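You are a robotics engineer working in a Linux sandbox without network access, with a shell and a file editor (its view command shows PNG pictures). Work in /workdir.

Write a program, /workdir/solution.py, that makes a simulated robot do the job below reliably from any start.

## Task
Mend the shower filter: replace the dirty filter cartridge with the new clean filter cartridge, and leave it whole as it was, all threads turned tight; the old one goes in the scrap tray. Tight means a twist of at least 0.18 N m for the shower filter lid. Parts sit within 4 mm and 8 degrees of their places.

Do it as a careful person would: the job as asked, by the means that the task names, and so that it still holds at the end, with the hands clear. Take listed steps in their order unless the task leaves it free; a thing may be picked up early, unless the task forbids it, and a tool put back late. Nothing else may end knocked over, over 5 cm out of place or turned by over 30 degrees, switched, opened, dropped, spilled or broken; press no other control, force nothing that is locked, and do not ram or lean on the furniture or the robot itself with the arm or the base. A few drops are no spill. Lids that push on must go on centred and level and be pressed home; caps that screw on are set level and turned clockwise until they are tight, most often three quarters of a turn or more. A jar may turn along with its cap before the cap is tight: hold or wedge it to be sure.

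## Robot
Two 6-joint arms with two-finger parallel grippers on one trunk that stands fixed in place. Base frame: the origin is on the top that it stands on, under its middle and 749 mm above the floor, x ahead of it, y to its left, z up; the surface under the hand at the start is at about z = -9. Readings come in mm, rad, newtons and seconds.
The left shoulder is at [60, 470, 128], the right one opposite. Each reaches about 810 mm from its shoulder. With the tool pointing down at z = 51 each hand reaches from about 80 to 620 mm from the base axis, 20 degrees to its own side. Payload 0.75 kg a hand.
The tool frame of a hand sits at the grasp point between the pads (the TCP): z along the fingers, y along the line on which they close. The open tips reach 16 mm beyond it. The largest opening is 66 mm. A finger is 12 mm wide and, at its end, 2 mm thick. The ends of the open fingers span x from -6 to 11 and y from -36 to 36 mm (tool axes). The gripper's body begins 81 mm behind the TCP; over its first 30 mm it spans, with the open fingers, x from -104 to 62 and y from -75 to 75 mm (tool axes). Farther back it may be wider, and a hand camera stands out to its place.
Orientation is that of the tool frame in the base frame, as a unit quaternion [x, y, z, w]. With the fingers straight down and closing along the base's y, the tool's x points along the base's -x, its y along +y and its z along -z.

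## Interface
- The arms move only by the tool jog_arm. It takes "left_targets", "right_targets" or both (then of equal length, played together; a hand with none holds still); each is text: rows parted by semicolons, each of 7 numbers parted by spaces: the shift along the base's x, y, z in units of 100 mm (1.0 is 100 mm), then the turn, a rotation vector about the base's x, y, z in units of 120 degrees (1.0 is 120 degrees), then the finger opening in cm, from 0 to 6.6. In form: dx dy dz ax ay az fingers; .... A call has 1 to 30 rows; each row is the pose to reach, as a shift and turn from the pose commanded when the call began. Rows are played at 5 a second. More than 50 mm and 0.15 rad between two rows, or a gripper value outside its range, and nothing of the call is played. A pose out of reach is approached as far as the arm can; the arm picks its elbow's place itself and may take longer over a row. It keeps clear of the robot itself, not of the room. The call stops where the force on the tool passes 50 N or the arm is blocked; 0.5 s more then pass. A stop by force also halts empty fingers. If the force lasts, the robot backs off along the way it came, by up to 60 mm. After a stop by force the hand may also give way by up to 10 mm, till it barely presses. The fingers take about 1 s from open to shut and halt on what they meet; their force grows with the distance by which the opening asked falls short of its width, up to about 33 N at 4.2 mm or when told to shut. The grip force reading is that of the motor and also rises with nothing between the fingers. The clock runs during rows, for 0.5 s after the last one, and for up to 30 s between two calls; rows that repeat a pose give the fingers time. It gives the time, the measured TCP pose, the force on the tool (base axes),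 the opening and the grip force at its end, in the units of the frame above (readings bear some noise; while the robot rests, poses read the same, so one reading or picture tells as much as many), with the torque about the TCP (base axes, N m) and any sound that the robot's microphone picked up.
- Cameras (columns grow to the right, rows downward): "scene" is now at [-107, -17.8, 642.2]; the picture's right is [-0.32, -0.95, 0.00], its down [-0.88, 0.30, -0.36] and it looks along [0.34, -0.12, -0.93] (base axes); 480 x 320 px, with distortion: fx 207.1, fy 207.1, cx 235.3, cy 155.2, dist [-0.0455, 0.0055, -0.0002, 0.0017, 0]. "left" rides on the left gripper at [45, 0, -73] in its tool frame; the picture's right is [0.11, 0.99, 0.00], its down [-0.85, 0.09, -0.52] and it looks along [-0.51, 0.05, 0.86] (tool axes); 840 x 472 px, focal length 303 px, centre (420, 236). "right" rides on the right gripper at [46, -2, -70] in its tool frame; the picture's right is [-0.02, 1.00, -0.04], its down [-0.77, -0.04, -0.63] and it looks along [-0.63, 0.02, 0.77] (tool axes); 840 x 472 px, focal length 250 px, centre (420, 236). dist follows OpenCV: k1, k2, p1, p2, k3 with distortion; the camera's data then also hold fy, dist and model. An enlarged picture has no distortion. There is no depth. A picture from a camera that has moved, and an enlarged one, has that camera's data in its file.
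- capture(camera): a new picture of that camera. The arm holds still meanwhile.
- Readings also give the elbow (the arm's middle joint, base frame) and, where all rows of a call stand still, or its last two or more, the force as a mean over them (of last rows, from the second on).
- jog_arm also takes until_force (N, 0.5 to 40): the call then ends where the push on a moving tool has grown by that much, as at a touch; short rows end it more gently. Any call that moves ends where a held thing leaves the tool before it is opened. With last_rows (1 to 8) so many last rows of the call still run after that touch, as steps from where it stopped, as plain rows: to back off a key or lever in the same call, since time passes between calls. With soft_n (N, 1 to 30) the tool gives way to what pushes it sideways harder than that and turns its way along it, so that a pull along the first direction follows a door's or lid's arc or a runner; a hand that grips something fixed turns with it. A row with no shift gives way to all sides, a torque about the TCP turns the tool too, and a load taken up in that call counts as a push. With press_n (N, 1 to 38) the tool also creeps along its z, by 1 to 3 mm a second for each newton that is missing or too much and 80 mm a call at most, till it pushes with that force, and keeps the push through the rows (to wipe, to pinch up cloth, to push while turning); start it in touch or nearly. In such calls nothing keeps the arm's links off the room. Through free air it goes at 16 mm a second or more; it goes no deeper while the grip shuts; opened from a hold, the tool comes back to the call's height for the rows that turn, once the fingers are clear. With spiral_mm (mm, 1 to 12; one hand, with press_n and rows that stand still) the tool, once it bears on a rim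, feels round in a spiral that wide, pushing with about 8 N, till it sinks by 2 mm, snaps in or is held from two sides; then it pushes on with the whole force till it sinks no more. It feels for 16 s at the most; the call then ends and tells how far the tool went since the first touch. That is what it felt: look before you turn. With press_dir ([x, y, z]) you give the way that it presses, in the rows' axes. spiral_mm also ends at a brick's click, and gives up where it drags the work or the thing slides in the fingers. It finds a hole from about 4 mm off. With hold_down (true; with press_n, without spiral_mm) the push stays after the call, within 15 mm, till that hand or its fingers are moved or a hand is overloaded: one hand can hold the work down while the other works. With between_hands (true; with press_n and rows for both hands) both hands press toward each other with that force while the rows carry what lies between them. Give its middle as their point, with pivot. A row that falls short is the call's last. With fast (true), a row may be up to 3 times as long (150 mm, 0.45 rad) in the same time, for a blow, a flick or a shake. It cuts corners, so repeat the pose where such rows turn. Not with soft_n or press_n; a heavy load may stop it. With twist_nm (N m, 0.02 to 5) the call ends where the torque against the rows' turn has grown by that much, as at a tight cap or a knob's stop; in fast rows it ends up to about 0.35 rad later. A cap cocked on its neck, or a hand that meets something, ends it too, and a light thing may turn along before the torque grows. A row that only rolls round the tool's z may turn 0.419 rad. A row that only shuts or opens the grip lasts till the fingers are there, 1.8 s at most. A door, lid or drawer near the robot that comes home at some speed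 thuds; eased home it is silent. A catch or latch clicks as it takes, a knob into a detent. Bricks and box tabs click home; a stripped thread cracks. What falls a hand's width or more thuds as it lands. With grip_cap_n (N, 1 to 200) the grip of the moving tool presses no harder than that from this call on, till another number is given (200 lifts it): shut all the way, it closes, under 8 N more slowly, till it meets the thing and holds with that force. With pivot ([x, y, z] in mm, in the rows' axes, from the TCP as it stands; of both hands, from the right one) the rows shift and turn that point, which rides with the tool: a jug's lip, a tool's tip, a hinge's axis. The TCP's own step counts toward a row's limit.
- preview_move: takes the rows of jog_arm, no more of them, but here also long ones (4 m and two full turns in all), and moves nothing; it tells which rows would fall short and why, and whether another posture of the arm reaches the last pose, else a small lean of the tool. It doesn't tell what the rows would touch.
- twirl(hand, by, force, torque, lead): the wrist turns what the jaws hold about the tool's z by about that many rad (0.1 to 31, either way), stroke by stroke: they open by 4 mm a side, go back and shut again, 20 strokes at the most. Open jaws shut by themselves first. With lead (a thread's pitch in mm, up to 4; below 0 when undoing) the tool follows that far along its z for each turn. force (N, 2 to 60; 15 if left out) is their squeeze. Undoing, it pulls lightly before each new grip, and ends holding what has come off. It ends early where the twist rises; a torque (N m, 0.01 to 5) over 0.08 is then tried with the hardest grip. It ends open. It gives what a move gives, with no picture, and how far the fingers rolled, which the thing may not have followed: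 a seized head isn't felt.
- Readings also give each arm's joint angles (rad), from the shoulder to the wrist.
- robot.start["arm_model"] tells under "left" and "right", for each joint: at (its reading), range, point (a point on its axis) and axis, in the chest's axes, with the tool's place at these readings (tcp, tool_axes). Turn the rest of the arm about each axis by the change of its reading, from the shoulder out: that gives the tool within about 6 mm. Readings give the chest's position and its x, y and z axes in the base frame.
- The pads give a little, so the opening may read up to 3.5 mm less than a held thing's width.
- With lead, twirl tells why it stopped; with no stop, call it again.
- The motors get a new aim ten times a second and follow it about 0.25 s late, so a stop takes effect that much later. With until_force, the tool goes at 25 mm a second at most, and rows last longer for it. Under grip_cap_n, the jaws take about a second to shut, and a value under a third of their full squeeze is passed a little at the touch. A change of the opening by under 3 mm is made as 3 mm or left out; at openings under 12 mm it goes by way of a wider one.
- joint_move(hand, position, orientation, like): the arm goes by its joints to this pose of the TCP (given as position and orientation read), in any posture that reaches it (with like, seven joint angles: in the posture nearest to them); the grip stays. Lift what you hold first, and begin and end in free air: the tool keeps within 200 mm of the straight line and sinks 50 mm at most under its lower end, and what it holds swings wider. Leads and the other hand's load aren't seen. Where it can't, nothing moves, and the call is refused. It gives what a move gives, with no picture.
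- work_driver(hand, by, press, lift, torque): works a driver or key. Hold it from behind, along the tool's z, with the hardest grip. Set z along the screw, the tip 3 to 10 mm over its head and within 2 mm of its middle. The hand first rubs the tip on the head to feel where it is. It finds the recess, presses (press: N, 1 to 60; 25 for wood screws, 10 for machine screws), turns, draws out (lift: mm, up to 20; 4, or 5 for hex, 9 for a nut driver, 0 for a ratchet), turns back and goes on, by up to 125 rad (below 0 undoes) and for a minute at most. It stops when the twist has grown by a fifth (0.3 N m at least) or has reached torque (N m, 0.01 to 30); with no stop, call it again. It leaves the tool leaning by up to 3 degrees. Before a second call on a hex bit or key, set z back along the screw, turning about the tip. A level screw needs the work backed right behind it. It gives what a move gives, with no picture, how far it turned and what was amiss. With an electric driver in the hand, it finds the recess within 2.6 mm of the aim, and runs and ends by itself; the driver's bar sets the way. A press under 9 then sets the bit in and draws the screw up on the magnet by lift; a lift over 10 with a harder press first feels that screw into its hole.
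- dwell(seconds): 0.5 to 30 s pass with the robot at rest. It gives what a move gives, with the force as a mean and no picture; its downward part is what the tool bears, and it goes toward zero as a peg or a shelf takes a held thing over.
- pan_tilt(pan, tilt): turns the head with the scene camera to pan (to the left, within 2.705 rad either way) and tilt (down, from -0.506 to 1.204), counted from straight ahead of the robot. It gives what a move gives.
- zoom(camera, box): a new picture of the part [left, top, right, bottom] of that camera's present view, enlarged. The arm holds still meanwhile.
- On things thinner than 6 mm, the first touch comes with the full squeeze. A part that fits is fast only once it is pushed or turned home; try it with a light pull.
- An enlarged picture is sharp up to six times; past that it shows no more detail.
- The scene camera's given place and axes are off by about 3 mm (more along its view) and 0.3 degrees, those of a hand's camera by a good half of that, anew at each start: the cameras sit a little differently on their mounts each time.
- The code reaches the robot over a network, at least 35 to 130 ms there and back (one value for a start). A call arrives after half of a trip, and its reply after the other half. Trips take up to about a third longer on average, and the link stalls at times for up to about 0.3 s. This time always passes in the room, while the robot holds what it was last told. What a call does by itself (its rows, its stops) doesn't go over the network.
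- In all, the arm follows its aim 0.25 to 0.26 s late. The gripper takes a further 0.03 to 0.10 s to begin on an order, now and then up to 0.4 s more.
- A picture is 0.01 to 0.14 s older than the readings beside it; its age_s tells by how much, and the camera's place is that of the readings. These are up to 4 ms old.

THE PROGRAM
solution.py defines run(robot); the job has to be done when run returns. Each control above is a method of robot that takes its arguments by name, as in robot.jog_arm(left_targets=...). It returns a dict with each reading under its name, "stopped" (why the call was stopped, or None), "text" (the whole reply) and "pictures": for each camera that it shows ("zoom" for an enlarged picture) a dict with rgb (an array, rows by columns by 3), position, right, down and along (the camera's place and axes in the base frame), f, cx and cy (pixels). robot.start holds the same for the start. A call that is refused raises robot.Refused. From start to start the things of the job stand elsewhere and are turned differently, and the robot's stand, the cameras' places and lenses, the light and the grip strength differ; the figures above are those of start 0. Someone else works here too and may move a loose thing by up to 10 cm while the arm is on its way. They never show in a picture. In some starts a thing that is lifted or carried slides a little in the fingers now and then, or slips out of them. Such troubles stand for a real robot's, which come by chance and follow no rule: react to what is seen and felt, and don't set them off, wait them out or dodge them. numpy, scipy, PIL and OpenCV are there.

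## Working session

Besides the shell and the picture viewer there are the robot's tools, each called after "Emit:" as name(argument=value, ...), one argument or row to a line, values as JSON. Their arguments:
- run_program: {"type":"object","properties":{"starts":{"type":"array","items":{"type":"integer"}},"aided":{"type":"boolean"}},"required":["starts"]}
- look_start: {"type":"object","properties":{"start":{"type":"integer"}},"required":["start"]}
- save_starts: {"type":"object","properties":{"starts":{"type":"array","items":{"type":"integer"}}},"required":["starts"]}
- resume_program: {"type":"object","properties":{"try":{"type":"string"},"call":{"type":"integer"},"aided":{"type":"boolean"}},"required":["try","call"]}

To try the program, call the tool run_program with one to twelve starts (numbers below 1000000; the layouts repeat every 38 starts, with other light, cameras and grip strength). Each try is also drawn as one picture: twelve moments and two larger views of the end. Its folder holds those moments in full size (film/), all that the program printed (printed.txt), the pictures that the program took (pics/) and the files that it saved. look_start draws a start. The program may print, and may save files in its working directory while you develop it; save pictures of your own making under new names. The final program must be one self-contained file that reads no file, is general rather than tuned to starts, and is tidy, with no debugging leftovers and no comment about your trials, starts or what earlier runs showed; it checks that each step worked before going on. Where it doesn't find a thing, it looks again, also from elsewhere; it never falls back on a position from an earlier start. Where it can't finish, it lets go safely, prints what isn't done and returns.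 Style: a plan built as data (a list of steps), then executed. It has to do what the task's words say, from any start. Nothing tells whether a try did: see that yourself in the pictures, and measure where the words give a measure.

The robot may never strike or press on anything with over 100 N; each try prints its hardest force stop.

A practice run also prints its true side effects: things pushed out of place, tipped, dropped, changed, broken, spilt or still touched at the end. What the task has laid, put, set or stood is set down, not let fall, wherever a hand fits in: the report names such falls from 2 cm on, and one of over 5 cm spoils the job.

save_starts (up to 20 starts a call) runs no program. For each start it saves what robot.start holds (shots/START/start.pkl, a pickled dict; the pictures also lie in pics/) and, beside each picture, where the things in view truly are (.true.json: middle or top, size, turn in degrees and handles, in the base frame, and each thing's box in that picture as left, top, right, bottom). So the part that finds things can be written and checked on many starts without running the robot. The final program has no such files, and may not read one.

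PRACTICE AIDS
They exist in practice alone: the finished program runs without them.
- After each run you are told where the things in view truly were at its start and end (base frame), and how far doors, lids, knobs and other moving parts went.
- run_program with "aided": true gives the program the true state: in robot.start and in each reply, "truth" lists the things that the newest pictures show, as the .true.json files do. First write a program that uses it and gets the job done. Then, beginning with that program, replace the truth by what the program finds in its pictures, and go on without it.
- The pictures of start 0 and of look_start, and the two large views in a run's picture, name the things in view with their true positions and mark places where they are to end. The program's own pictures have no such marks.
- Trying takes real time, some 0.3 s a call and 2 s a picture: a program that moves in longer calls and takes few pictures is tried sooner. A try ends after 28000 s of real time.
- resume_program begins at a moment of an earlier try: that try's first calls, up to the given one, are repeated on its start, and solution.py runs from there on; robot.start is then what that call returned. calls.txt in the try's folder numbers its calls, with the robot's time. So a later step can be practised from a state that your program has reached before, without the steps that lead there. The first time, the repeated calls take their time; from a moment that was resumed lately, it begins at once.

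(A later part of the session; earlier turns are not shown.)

Emit:
run_program(
  starts=[1,3,8,14],
  aided=true,
)

```text
start 1: the program ran to its end; ended at 429 s after 337 calls; force stops 0; side effects: none; picture: runs/031_start1/film.png
truly, at the start (base frame, mm): shower filter housing middle [200.0, 39.0, 41.0], turned 75.0 degrees; clean filter cartridge middle [222.0, 189.0, 50.0], turned 126.0 degrees; shower filter lid middle [200.0, 39.0, 108.0], turned -173.0 degrees; dirty filter cartridge middle [200.0, 39.0, 65.0], turned 75.0 degrees; scrap tray top [88.0, -157.0, 3.0], turned 80.0 degrees; scrap tray middle [88.0, -157.0, 13.0], turned 80.0 degrees
truly, at the end (base frame, mm): shower filter housing middle [204.0, 39.0, 41.0], turned 77.0 degrees; clean filter cartridge middle [204.0, 38.0, 65.0], turned 115.0 degrees; shower filter lid middle [204.0, 39.0, 108.0], turned -136.0 degrees; dirty filter cartridge middle [89.0, -156.0, 54.0], turned 86.0 degrees; scrap tray top [89.0, -153.0, 3.0], turned 80.0 degrees

start 3: the program ran to its end; ended at 385 s after 299 calls; force stops 0; side effects: none; picture: runs/031_start3/film.png
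truly, at the start (base frame, mm): shower filter housing middle [257.0, -142.0, 35.0], turned -94.0 degrees; clean filter cartridge middle [167.0, -198.0, 44.0], turned -93.0 degrees; shower filter lid middle [257.0, -142.0, 96.0], turned -94.0 degrees; dirty filter cartridge middle [257.0, -142.0, 57.0], turned -94.0 degrees; scrap tray top [101.0, 179.0, 1.0], turned -88.0 degrees; leaflet middle [524.0, -117.0, 130.0], turned -82.0 degrees
truly, at the end (base frame, mm): shower filter housing middle [256.0, -147.0, 35.0], turned -93.0 degrees; clean filter cartridge middle [257.0, -147.0, 57.0], turned -101.0 degrees; shower filter lid middle [256.0, -147.0, 96.0], turned 169.0 degrees; dirty filter cartridge middle [105.0, 182.0, 48.0], turned -67.0 degrees; scrap tray top [101.0, 179.0, 1.0], turned -88.0 degrees; scrap tray middle [101.0, 179.0, 12.0], turned -88.0 degrees

start 8: the program ran to its end; ended at 461 s after 343 calls; force stops 0; side effects: none; picture: runs/031_start8/film.png
truly, at the start (base frame, mm): shower filter housing middle [199.0, -115.0, 31.0], turned -141.0 degrees; clean filter cartridge middle [107.0, -126.0, 39.0], turned -108.0 degrees; shower filter lid middle [199.0, -115.0, 90.0], turned 30.0 degrees; dirty filter cartridge middle [199.0, -115.0, 52.0], turned -141.0 degrees; scrap tray top [48.0, 158.0, -2.0], turned -90.0 degrees; leaflet middle [422.0, -152.0, 122.0], turned -87.0 degrees
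truly, at the end (base frame, mm): shower filter housing middle [200.0, -112.0, 31.0], turned -142.0 degrees; clean filter cartridge middle [200.0, -112.0, 52.0], turned -126.0 degrees; shower filter lid middle [200.0, -112.0, 89.0], turned 63.0 degrees; dirty filter cartridge middle [51.0, 163.0, 43.0], turned -96.0 degrees; scrap tray top [48.0, 158.0, -2.0], turned -90.0 degrees; leaflet middle [422.0, -152.0, 122.0], turned -87.0 degrees

start 14: the program ran to its end; ended at 157 s after 126 calls; force stops 0; side effects: none; picture: runs/031_start14/film.png
truly, at the start (base frame, mm): shower filter housing middle [109.0, 112.0, 37.0], turned 113.0 degrees; clean filter cartridge middle [115.0, 254.0, 45.0], turned 7.0 degrees; shower filter lid middle [109.0, 112.0, 101.0], turned 59.0 degrees; scrap tray top [217.0, -151.0, 2.0], turned 110.0 degrees; scrap tray middle [217.0, -151.0, 12.0], turned 110.0 degrees
truly, at the end (base frame, mm): shower filter housing middle [109.0, 112.0, 37.0], turned 113.0 degrees; clean filter cartridge middle [115.0, 254.0, 45.0], turned 7.0 degrees; shower filter lid middle [109.0, 112.0, 101.0], turned 59.0 degrees; dirty filter cartridge middle [109.0, 112.0, 59.0], turned 113.0 degrees; scrap tray top [217.0, -151.0, 2.0], turned 110.0 degrees; scrap tray middle [217.0, -151.0, 12.0], turned 110.0 degrees
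```

```bash
cd /workdir; for s in 1 3 8 14; do echo "=== $s"; grep -E '^#|False|EXTRA|STOP' runs/031_start$s/out.txt | cut -c1-260 | head -40; done
```

```text
=== 1
##  survey 0 0.0
# find scene filter True err [-0.3 -1.1 -3.5]
# find scene clean cartridge True err [-0.6  0.3 -3.5]
##  calibrate 12 4.8
# table -7.0~2.9 scale 1.076 l [-0.6  0.4  0.2 -0.  -2.2 -1. ]~[0.8 0.2 0.3 0.1 0.2 0.4] r [-1.   0.8  0.2  2.   1.9 -1.5]~[0.7 0.2 0.3 0.1 0.2 0.4]
##  take_lid_off 61 71.3
# hold right range 5.4
# comes_off True
# lower lid 1.2 err [-1.6 -0.  -3. ]
# released q0.59 pl-0.7~0.3
##  scrap_dirty_cartridge 148 194.4
# pick dirty cartridge right tilt 0
# lower dirty cartridge 3.2 err [-3.5  1.4 -0.1]
##  fit_clean_cartridge 180 235.2
# pick clean cartridge left tilt 0
# lower clean cartridge -4.2 err [-2.6  1.8 -2.5]
# lower clean cartridge 0.6 err [-1.3 -2.7 -3.2]
##  put_lid_on 209 270.4
# hold right range 5.4
# pick lid left tilt 0
# lower lid -0.8 err [-4.2 -0.7 -3.3]
# table -3.3~2.3 scale 1.069 l [-0.3  0.4 -0.  -0.  -2.  -1.1]~[0.3 0.2 0.2 0.1 0.2 0.4] r [-0.8  0.6 -0.1  2.1  2.1 -1.8]~[0.7 0.2 0.1 0.  0.1 0.3]
##  tighten_lid 250 321.9
# hold right range 5.4
# resists True wide False idle 0.09 [-26, -20, -23, -20, -20, 3, 3, 0, 2, 5, 4, 7, 7, 2, 3, 0, 0, -1, 4, 3, 3, 0, 5, 3, 2, 6, 4, 5, 5, 7, -1, 6, 2, 24, 24, 32, 42, 48, 37, 37, 25, 33, 44]
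# released q0.59 pl-2.3~0.3
##  inspect 327 414.8
#! Done: the clean cartridge is in, the lid is tight and the dirty cartridge is in the tray.
#= calls 337 t 428.1 cpu 49
=== 3
##  survey 0 0.0
# find scene filter True err [ 2.5  2.6 -2. ]
# find scene clean cartridge True err [ 2.8  1.7 -2.6]
##  calibrate 12 3.9
# table -7.1~2.8 scale 0.981 l [ 0.4  0.7 -0.1  0.2  1.8  2. ]~[0.6 0.2 0.3 0.1 0.2 0.4] r [-0.9  0.3 -0.1  3.4  0.9  1.1]~[0.8 0.2 0.2 0.  0.2 0.4]
##  take_lid_off 56 67.3
# hold left range 5.4
# comes_off True
# lower lid 0.7 err [-0.2  2.9 -1. ]
# released q0.68 pl-0.8~0.2
##  scrap_dirty_cartridge 138 185.6
# pick dirty cartridge right tilt 30
# lower dirty cartridge -2.0 err [-0.3  3.8 -4.2]
##  fit_clean_cartridge 168 224.6
# pick clean cartridge right tilt 0
# lower clean cartridge -5.7 err [ 0.6  3.4 -2.5]
# lower clean cartridge 0.3 err [ 0.8  3.1 -0.9]
##  put_lid_on 195 255.6
# hold left range 5.4
# pick lid right tilt 0
# lower lid -0.2 err [ 0.4  2.9 -1. ]
# table -3.9~2.4 scale 0.974 l [ 0.4  0.5 -0.4  0.   2.   2.2]~[0.6 0.2 0.2 0.1 0.1 0.2] r [-0.6  0.1 -0.2  3.4  1.   1.2]~[0.4 0.1 0.2 0.  0.2 0.3]
##  tighten_lid 229 299.1
# hold left range 5.4
# resists True wide False idle 0.10 [-28, -25, -24, -21, -21, 3, -3, 0, 7, -1, 5, 4, 4, 0, 0, -1, 1, 6, 1, 4, 4, 3, -3, -1, 0, 0, 5, 45, 45, 51, 49, 58, 67, 67, 50, 55, 53]
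# released q0.72 pl-1.1~0.3
##  inspect 290 371.9
#! Done: the clean cartridge is in, the lid is tight and the dirty cartridge is in the tray.
#= calls 299 t 383.7 cpu 51
=== 8
##  survey 0 0.0
# find scene filter True err [-0.5 -0.9 -0.1]
# find scene clean cartridge True err [-1.3 -0.2 -0.3]
##  calibrate 12 3.8
# table -9.6~2.8 scale 0.931 l [-0.2  0.5  0.1 -1.5 -2.3  3.1]~[0.6 0.2 0.3 0.1 0.2 0.4] r [-0.3  0.5  0.2  0.9  0.4  0.9]~[0.8 0.2 0.2 0.1 0.2 0.4]
##  take_lid_off 56 71.4
# hold left range 5.4
# comes_off True
# lower lid 0.5 err [-0.6 -0.5 -2.4]
# released q0.71 pl-0.6~0.2
##  scrap_dirty_cartridge 151 210.2
# pick dirty cartridge right tilt 30
# lower dirty cartridge -1.2 err [-1.7 -0.1 -4.4]
##  fit_clean_cartridge 181 251.4
# pick clean cartridge right tilt 0
# lower clean cartridge -5.9 err [-2.8 -5.  -2.5]
# lower clean cartridge 1.0 err [ 0.8  0.7 -2.6]
 sight right filter False q0.61 pl2.0~0.3 su[22.5, 6.3] err [-3.1 -8.6 -3.1]
 sight right filter False q0.66 pl2.1~0.3 su[22.6, 6.4] err [-3.1 -8.6 -3.1]
#! While trying to seat the clean cartridge in the housing: the filter is not where it was.
##  put_lid_on 215 293.3
# hold left range 5.4
# pick lid right tilt 0
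# lower lid -0.0 err [-0.6  0.6 -2.9]
# table -8.0~2.4 scale 0.930 l [-0.2  0.4 -0.2 -1.6 -2.1  3.4]~[0.6 0.2 0.2 0.1 0.1 0.2] r [-0.3  0.3  0.1  0.9  0.5  0.9]~[0.4 0.1 0.2 0.  0.1 0.3]
##  tighten_lid 254 346.0
# hold left range 5.4
# resists True wide False idle 0.08 [-20, -15, -20, -17, -17, 2, 2, 1, 4, 0, 2, 2, 2, 4, 0, 2, 3, 0, 2, 3, 3, 0, 0, 1, -2, 2, 0, 1, 1, 1, 0, 0, 2, 11, 28, 28, 24, 22, 18, 28, 29, 30, 22, 18]
# released q0.74 pl-1.0~0.3
##  inspect 334 448.0
#! Done: the clean cartridge is in, the lid is tight and the dirty cartridge is in the tray.
#= calls 343 t 460.4 cpu 53
=== 14
##  survey 0 0.0
# find scene filter True err [ 2.6 -1.2 -2.5]
# find scene clean cartridge True err [ 4.   1.6 -2. ]
##  calibrate 12 3.7
# review MOVED
#! While trying to calibrate both arms on the filter: something has been moved.
# review MOVED
##  calibrate 50 59.9
# review MOVED
#! While trying to calibrate both arms on the filter: something has been moved.
# review MOVED
##  calibrate 61 73.7
# review MOVED
#! While trying to calibrate both arms on the filter: something has been moved.
# review MOVED
##  calibrate 72 87.6
# review MOVED
#! While trying to calibrate both arms on the filter: something has been moved.
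# review MOVED
##  calibrate 83 101.5
# review MOVED
#! While trying to calibrate both arms on the filter: something has been moved.
# review MOVED
##  calibrate 94 115.3
# review MOVED
#! While trying to calibrate both arms on the filter: something has been moved.
# review MOVED
##  calibrate 105 129.2
# review MOVED
#! While trying to calibrate both arms on the filter: something has been moved.
# review MOVED
##  calibrate 116 143.1
# review MOVED
#! While trying to calibrate both arms on the filter: something has been moved.
#! Not done: calibrate both arms on the filter; unscrew the lid and stand it aside; put the dirty cartridge in the scrap tray; seat the clean cartridge in the housing; set the lid level on its thread; turn the lid tight; stand the filter back where it was; cle
#= calls 126 t 156.9 cpu 39
```

```bash
cd /workdir && awk '/##  scrap/,/##  put_lid/' runs/031_start8/out.txt | cut -c1-200 | grep -v 'zoom\|capt' | sed 's/orientation.*like=[^]]*]//'; awk '/##  scrap/,/##  fit/' runs/031_start1/out.txt | cut -c1-220 | grep -v 'zoom\|capt' | sed 's/orientation.*like=[^]]*]//' | tail -22
```

```text
##  scrap_dirty_cartridge 151 210.2
# pick dirty cartridge right tilt 30
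  152 join hand=left position=[191.5  44.5 121.4] 
  153 join hand=left position=[401.4 158.  154.7] 
  154 join hand=left position=[455.6 320.  193.5] 
  155 join hand=left position=[402.8 414.6 260.2] 
  156 join hand=left position=[300.9 438.5 355.1] 
  157 join hand=left position=[262.4 474.6 277.8] 
  158 jog_ R n3 d(0.0 0.0 0.0) r0 > (189.3 -205.2 109.5) q-0.02 F(0 -0 -4) T0.07 w57.0
  159 join hand=right position=[ 186.2 -135.5  141.3] 
 review ok
 sight right dirty cartridge True q0.73 pl0.3~0.1 su[0.7] err [-0.5 -0.5 -3. ]
  162 jog_ R n4 d(6.2 5.9 -19.1) r1 > (190.2 -129.8 120.1) q-0.00 F(1 2 4) T0.01 w57.0
 sight right dirty cartridge True q0.70 pl0.4~0.1 su[0.5] err [-0.5 -0.4 -2.9]
  164 jog_ R n6 d(6.5 17.0 -22.4) r1 > (196.0 -117.3 93.9) q-0.02 F(-2 -5 2) T-0.05 w57.0
  165 jog_ R n2 d(-4.1 1.2 -0.6) r0 > (194.5 -116.3 93.2) q0.01 F(-1 -3 2) T0.00 w57.0
  166 jog_ R n3 d(0.0 0.0 0.0) r0 > (194.1 -115.9 92.6) q0.01 F(-1 -7 2) T0.05 w31.0 | dirty 197,-117,52 y-139 t1
  167 jog_ R n14 d(0.8 -1.4 81.8) r1 > (193.3 -116.8 165.8) q-0.01 F(-1 1 -7) T-0.07 w31.0 | dirty 195,-118,125 y-139 t0
 grip dirty cartridge q0.65 pl0.0~1.5 top[-3.5 -0.1 -3. ] ax[-28.1   0.4] err [-0.6  0.3 -2.6]
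  169 join hand=right position=[167.   -4.2 187.6]  | dirty 169,-12,136 y-125 t1
  170 join hand=right position=[116.9  91.7 175.4]  | dirty 120,84,122 y-111 t1
  171 join hand=right position=[ 46.  163.7 141.5]  | dirty 49,158,86 y-96 t1
 grip dirty cartridge q0.65 pl0.0~1.5 top[-3.9  0.3 -2.9] ax[-28.2   0.4] err [-1.9  0.5 -3.4]
 review ok
  174 jog_ R n7 d(8.5 -1.4 -40.2) r1 > (52.7 161.1 94.3) q-0.54 F(1 2 4) T-0.07 w31.0 | dirty 55,160,54 y-96 t0
  175 jog_ R n2 d(-7.6 -0.0 10.0) r1 > (48.9 160.8 91.0) q-0.54 F(2 13 1) T0.11 w31.0 | dirty 51,160,51 y-96 t0
  176 jog_ R n5 d(2.6 0.9 -23.5) r1 > (48.9 163.3 83.0) q-0.55 F(-0 4 6) T-0.02 w31.0 | dirty 51,163,43 y-96 t1
# lower dirty cartridge -1.2 err [-1.7 -0.1 -4.4]
 grip dirty cartridge q0.64 pl0.0~1.5 top[-3.4 -0.2 -3.7] ax[-28.    0.2] err [-1.2 -0.6 -4. ]
  178 jog_ R n2 d(0.5 3.9 12.7) r2 > (48.9 163.4 83.1) q-0.55 F(-1 -8 -1) T-0.09 w31.0
  179 jog_ R n3 d(0.0 0.0 0.0) r0 > (48.9 163.4 83.1) q-0.55 F(-1 -7 -1) T-0.05 w51.0 | dirty 51,163,43 y-96 t0
  180 jog_ R n7 d(11.2 -24.4 39.6) r0 > (60.6 141.6 116.7) q-0.56 F(0 16 -1) T-0.09 w51.0
 sight right dirty cartridge True q0.73 pl0.0~1.5 su[0.8] err [-0.9 -0.7 -3.2]
##  fit_clean_cartridge 181 251.4
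# pick clean cartridge right tilt 0
  182 jog_ R n3 d(0.0 0.0 0.0) r0 > (60.3 141.0 116.4) q-0.56 F(0 18 -0) T-0.02 w57.0
  183 join hand=right position=[ 76.4 135.3 144.5] 
  184 join hand=right position=[108.6  23.3 162.5] 
  185 join hand=right position=[ 113.8 -108.6  141.3] 
  186 join hand=right position=[ 106.  -117.   129.9] 
 review ok
 sight right clean cartridge True q0.82 pl0.0~1.5 su[1.1] err [-0.2 -0.8 -3.2]
  189 jog_ R n4 d(3.0 -3.7 -19.7) r1 > (107.6 -120.7 108.6) q-0.01 F(-0 1 4) T0.08 w57.0
 sight right clean cartridge True q0.78 pl0.0~1.5 su[1.2] err [-0.2 -0.8 -3.2]
  191 jog_ R n7 d(-2.8 0.4 -30.5) r1 > (107.8 -120.2 77.8) q-0.01 F(0 2 4) T0.07 w57.0
  192 jog_ R n2 d(-1.7 4.2 4.0) r0 > (105.7 -121.4 76.2) q-0.01 F(0 -6 -1) T0.03 w57.0
  193 jog_ R n3 d(0.0 0.0 0.0) r0 > (105.3 -121.6 76.2) q-0.01 F(-0 -8 0) T0.04 w32.0 | clean 106,-127,39 y-108 t1
  194 jog_ R n4 d(1.5 -0.7 19.2) r1 > (105.2 -123.1 89.7) q-0.01 F(1 1 -6) T0.01 w32.0 | clean 106,-129,52 y-108 t1
 grip clean cartridge q0.81 pl0.0~1.5 top[ 2.6  0.1 -6.3] ax[-0.5  0.9] err [-0.3 -0.8 -2.8]
  196 join hand=right position=[ 129.1 -140.6  102.5]  | clean 129,-146,58 y-116 t1
  197 join hand=right position=[ 131.3 -143.1  180.9]  | clean 129,-150,130 y-122 t0
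  198 join hand=right position=[ 201.1 -111.1  171.4]  | clean 198,-120,126 y-122 t1
 grip clean cartridge q0.56 pl0.0~1.5 top[ 2.5  0.1 -8. ] ax[-4.5  0.6] err [-1.9 -4.3 -1.3]
 review ok
 sight right filter True q0.79 pl0.0~1.5 su[3.4] err [-0.1 -0.6 -3.1]
  202 jog_ R n3 d(-5.9 -0.2 -7.9) r4 > (196.6 -112.5 155.2) q-0.02 F(4 9 1) T-0.09 w32.0 | clean 197,-114,117 y-122 t5
  203 jog_ R n2 d(5.8 -2.0 -3.5) r1 > (198.2 -113.1 154.3) q-0.02 F(0 6 2) T-0.05 w32.0 | clean 199,-115,116 y-122 t5
  204 jog_ R n6 d(-2.6 1.5 -20.2) r1 > (198.7 -113.6 137.1) q-0.02 F(1 2 4) T-0.02 w32.0 | housi 202,-108,31 y-142 t0 | clean 200,-114,100 y-124 t8
# lower clean cartridge -5.9 err [-2.8 -5.  -2.5]
  205 jog_ R n7 d(-1.5 0.8 -30.0) r1 > (198.0 -112.3 107.2) q-0.03 F(1 1 4) T-0.05 w32.0 | housi 201,-109,31 y-142 t0 | clean 199,-113,70 y-123 t8
 grip clean cartridge q0.72 pl0.0~1.5 top[ 3.4  0.3 -6.5] ax[2.2 1.2] err [-0.5 -0.7 -3.6]
  207 jog_ R n7 d(1.4 -0.0 -23.9) r0 > (199.9 -109.4 90.2) q-0.04 F(2 2 10) T-0.09 w31.5 | housi 200,-110,31 y-141 t0 | clean 200,-111,52 y-125 t3
# lower clean cartridge 1.0 err [ 0.8  0.7 -2.6]
  208 jog_ R n2 d(2.8 4.9 12.4) r2 > (200.4 -108.4 90.1) q-0.04 F(2 4 1) T-0.01 w31.5 | clean 200,-111,52 y-125 t2
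  209 jog_ R n3 d(0.0 0.0 0.0) r0 > (200.3 -108.9 90.0) q-0.04 F(2 3 -1) T0.04 w51.5 | clean 200,-109,52 y-125 t0
  210 jog_ R n7 d(1.6 -4.7 50.2) r1 > (199.0 -114.9 133.6) q-0.04 F(-1 0 -6) T0.06 w51.5
 sight right filter False q0.61 pl2.0~0.3 su[22.5, 6.3] err [-3.1 -8.6 -3.1]
 sight right filter False q0.66 pl2.1~0.3 su[22.6, 6.4] err [-3.1 -8.6 -3.1]
#! While trying to seat the clean cartridge in the housing: the filter is not where it was.
  213 join hand=right position=[ 311.9 -301.   223.7] 
  214 join hand=right position=[ 267.  -472.3  284.2] 
 review ok
##  put_lid_on 215 293.3
 sight right dirty cartridge True q0.67 pl1.0~0.3 su[0.7] err [-2.2 -1.1 -3.5]
  162 jog_ R n6 d(-1.4 0.1 -42.3) r1 > (195.0 53.9 110.9) q0.04 F(-1 -7 0) T0.02 w56.6
  163 jog_ R n2 d(1.6 0.1 2.0) r1 > (195.5 53.0 110.7) q0.04 F(-2 -11 -1) T-0.01 w56.6
  164 jog_ R n3 d(0.0 0.0 0.0) r0 > (196.0 52.2 109.8) q0.04 F(-2 -10 0) T0.01 w37.4 | dirty 201,42,65 y76 t0
  165 jog_ R n15 d(-1.1 -3.2 84.7) r0 > (196.5 50.4 195.8) q0.03 F(-4 -20 -8) T-0.11 w37.4 | dirty 201,41,151 y76 t1
 grip dirty cartridge q0.71 pl0.0~1.5 top[ 0.7 -0.5 -8.8] ax[-0.1 -0.3] err [-1.6 -0.2 -3. ]
  167 join hand=right position=[152.7   8.2 209.3]  | dirty 160,0,148 y79 t0
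  168 join hand=right position=[113.2 -59.9 187.7]  | dirty 120,-69,131 y83 t1
  169 join hand=right position=[  84.1 -148.9  146.1]  | dirty 90,-160,94 y86 t1
 grip dirty cartridge q0.74 pl0.0~1.5 top[ 1.  -0.2 -8.6] ax[ 0.1 -0.4] err [-3.4  0.8  0.5]
 review ok
  172 jog_ R n7 d(1.2 0.7 -39.7) r1 > (85.2 -148.1 105.0) q0.05 F(0 2 3) T0.01 w37.4 | dirty 90,-159,60 y86 t0
  173 jog_ R n2 d(0.5 -1.4 -0.5) r1 > (86.6 -149.0 103.6) q0.05 F(1 -1 3) T0.06 w37.4 | dirty 92,-160,59 y86 t1
  174 jog_ R n2 d(-1.3 3.3 7.5) r2 > (84.6 -148.9 104.9) q0.05 F(0 8 -2) T-0.05 w37.4 | dirty 89,-160,60 y86 t0
  175 jog_ R n5 d(-0.4 -1.9 -21.7) r1 > (84.3 -145.2 99.1) q0.04 F(-0 1 18) T-0.09 w37.4 | dirty 89,-156,54 y86 t0 | scrap 89,-153,13 y80 t0
# lower dirty cartridge 3.2 err [-3.5  1.4 -0.1]
 grip dirty cartridge q0.59 pl0.0~1.5 top[ 0.3 -0.5 -8.6] ax[-1.4 -0.2] err [-3.1  0.6 -0.2]
  177 jog_ R n2 d(0.0 5.8 14.3) r2 > (84.5 -145.2 99.1) q0.04 F(-0 -6 -2) T0.03 w37.4
  178 jog_ R n3 d(0.0 0.0 0.0) r0 > (84.5 -145.5 99.1) q0.04 F(-1 -5 -1) T-0.03 w57.6
  179 jog_ R n7 d(0.5 -1.2 50.2) r1 > (86.0 -147.9 143.4) q0.04 F(2 -1 -6) T0.05 w57.6
 sight right dirty cartridge True q0.75 pl0.0~1.5 su[2.9] err [-2.6  1.3 -2.8]
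##  fit_clean_cartridge 180 235.2
```

```bash
cd /workdir && grep -n -m1 -B6 -A8 'MOVED' runs/031_start14/out.txt | sed 's/orientation.*like=[^]]*]//' | cut -c1-200; ls runs/031_start14/pics | head -70 | tr '\n' ' '; cat dev/mont.py
```

```text
59- review ok
60-  43 zoom camera=right
61- sight right filter True q0.76 pl2.0~0.3 su[1.8] err [ 3.1 -0.8 -6. ]
62-  44 join hand=right position=[139.7  18.4 187.3] 
63-  45 join hand=right position=[102.7  54.1 186. ] 
64-  46 zoom camera=scene
65:# review MOVED
66-#! While trying to calibrate both arms on the filter: something has been moved.
67-  47 join hand=right position=[ 295.  -120.1  233. ] 
68-  48 join hand=right position=[ 338.4 -326.7  262.9] 
69-  49 join hand=right position=[ 262.2 -474.6  276.2] 
70-  50 zoom camera=scene
71-# review MOVED
72-##  calibrate 50 59.9
73-  51 join hand=right position=[ 308.2 -234.8  241.4] 
000_left.json 000_left.png 000_right.json 000_right.png 000_scene.json 000_scene.png 004_scene.json 004_scene.png 005_zoom.json 005_zoom.png 006_zoom.json 006_zoom.png 007_zoom.json 007_zoom.png 008_zoom.json 008_zoom.png 009_zoom.json 009_zoom.png 010_zoom.json 010_zoom.png 012_zoom.json 012_zoom.png 013_zoom.json 013_zoom.png 018_zoom.json 018_zoom.png 019_zoom.json 019_zoom.png 023_zoom.json 023_zoom.png 024_zoom.json 024_zoom.png 031_zoom.json 031_zoom.png 032_zoom.json 032_zoom.png 036_zoom.json 036_zoom.png 037_zoom.json 037_zoom.png 041_zoom.json 041_zoom.png 042_zoom.json 042_zoom.png 049_zoom.json 049_zoom.png 050_zoom.json 050_zoom.png 055_zoom.json 055_zoom.png 060_zoom.json 060_zoom.png 063_zoom.json 063_zoom.png 064_zoom.json 064_zoom.png 068_zoom.json 068_zoom.png 073_zoom.json 073_zoom.png 077_zoom.json 077_zoom.png 078_zoom.json 078_zoom.png 081_zoom.json 081_zoom.png 086_zoom.json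 086_zoom.png 090_zoom.json 090_zoom.png import sys
from PIL import Image, ImageDraw
# usage: mont.py out cols width files...
out,cols,w=sys.argv[1],int(sys.argv[2]),int(sys.argv[3]); fs=sys.argv[4:]
ims=[Image.open(f).convert('RGB') for f in fs]
ims=[i.resize((w,int(i.height*w/i.width)),Image.LANCZOS) for i in ims]
h=max(i.height for i in ims); rows=(len(ims)+cols-1)//cols
M=Image.new('RGB',(cols*w,rows*h))
for k,i in enumerate(ims):
    ImageDraw.Draw(i).text((2,2),'/'.join(fs[k].split('/')[-3::2]),fill=(255,255,0))
    M.paste(i,(w*(k%cols),h*(k//cols)))
M.save(out)
```

```bash
cd /workdir && rm -f dev/v.png; python3 dev/mont.py dev/v.png 2 700 runs/031_start14/pics/055_zoom.png runs/031_start14/pics/060_zoom.png; ls runs/031_start8/pics | grep png | tr '\n' ' '; ls runs/031_start1/pics | grep png | tr '\n' ' '; grep -c 'zoom\|capt' <(head -199 runs/031_start8/calls.txt);  grep -c 'zoom\|capt' <(head -176 runs/031_start1/calls.txt)
```

```text
000_left.png 000_right.png 000_scene.png 004_scene.png 005_zoom.png 006_zoom.png 007_zoom.png 008_zoom.png 010_zoom.png 011_zoom.png 012_zoom.png 013_zoom.png 018_zoom.png 019_zoom.png 022_zoom.png 023_zoom.png 025_zoom.png 026_zoom.png 030_zoom.png 031_zoom.png 034_zoom.png 035_zoom.png 043_zoom.png 044_zoom.png 048_zoom.png 049_zoom.png 054_zoom.png 055_zoom.png 059_zoom.png 060_zoom.png 064_zoom.png 065_zoom.png 078_zoom.png 079_zoom.png 081_zoom.png 086_left.png 092_zoom.png 095_zoom.png 112_zoom.png 127_zoom.png 139_zoom.png 152_zoom.png 161_zoom.png 167_zoom.png 168_zoom.png 171_zoom.png 176_zoom.png 180_zoom.png 190_zoom.png 191_zoom.png 194_zoom.png 199_zoom.png 204_zoom.png 205_zoom.png 209_zoom.png 214_zoom.png 220_zoom.png 221_zoom.png 223_zoom.png 229_zoom.png 233_zoom.png 234_zoom.png 235_zoom.png 241_zoom.png 246_zoom.png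 247_zoom.png 250_zoom.png 259_zoom.png 260_zoom.png 262_zoom.png 267_left.png 271_zoom.png 272_zoom.png 274_zoom.png 280_zoom.png 284_zoom.png 285_zoom.png 292_zoom.png 306_zoom.png 324_zoom.png 340_zoom.png 357_zoom.png 377_zoom.png 386_zoom.png 387_zoom.png 000_left.png 000_right.png 000_scene.png 004_scene.png 005_zoom.png 006_zoom.png 007_zoom.png 008_zoom.png 009_zoom.png 010_zoom.png 011_zoom.png 012_zoom.png 016_zoom.png 017_zoom.png 021_zoom.png 022_zoom.png 028_zoom.png 029_zoom.png 033_zoom.png 034_zoom.png 038_zoom.png 039_zoom.png 045_zoom.png 046_zoom.png 050_zoom.png 051_zoom.png 057_zoom.png 058_zoom.png 062_zoom.png 063_zoom.png 067_zoom.png 068_zoom.png 081_zoom.png 082_zoom.png 085_zoom.png 090_right.png 096_zoom.png 098_zoom.png 109_zoom.png 125_zoom.png 136_zoom.png 147_zoom.png 156_zoom.png 160_zoom.png 161_zoom.png 166_zoom.png 170_zoom.png 174_zoom.png 185_zoom.png 186_zoom.png 189_zoom.png 195_zoom.png 199_zoom.png 200_zoom.png 205_zoom.png 210_zoom.png 218_zoom.png 219_zoom.png 221_zoom.png 225_zoom.png 229_zoom.png 230_zoom.png 231_zoom.png 236_zoom.png 241_zoom.png 254_zoom.png 255_zoom.png 258_zoom.png 262_right.png 266_zoom.png 267_zoom.png 270_zoom.png 274_zoom.png 278_zoom.png 279_zoom.png 280_zoom.png 286_zoom.png 300_zoom.png 316_zoom.png 333_zoom.png 347_zoom.png 367_zoom.png 377_zoom.png 378_zoom.png 58
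52
```

View /workdir/dev/v.png

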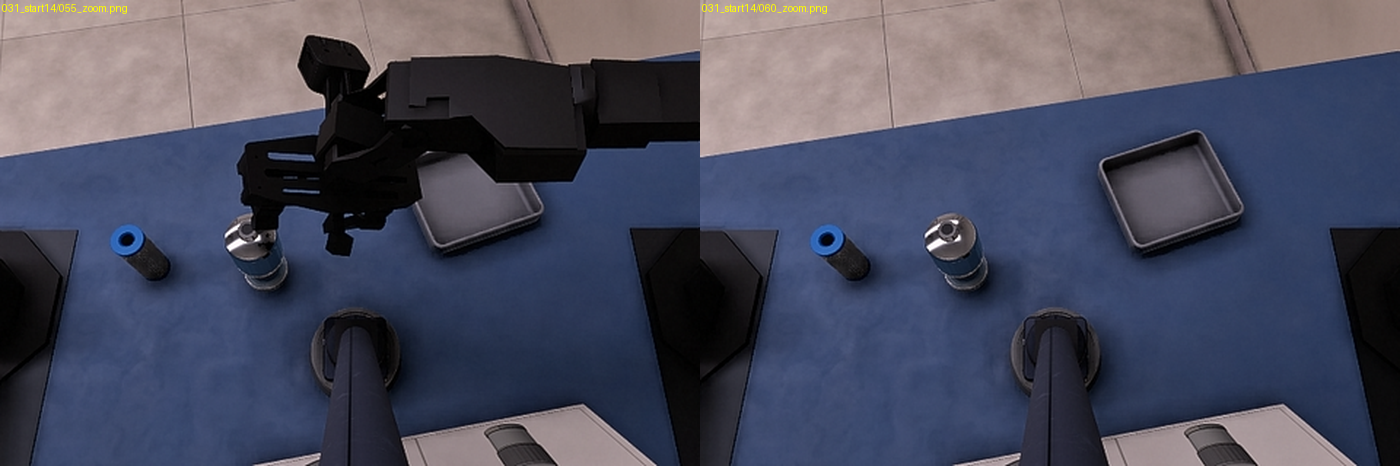

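```bash
cd /workdir && rm -f dev/v.png; python3 dev/mont.py dev/v.png 3 560 runs/031_start8/pics/{176,229,233,235,241}_zoom.png runs/031_start1/pics/{199,205,278,280}_zoom.png
```

```text
(no output)
```

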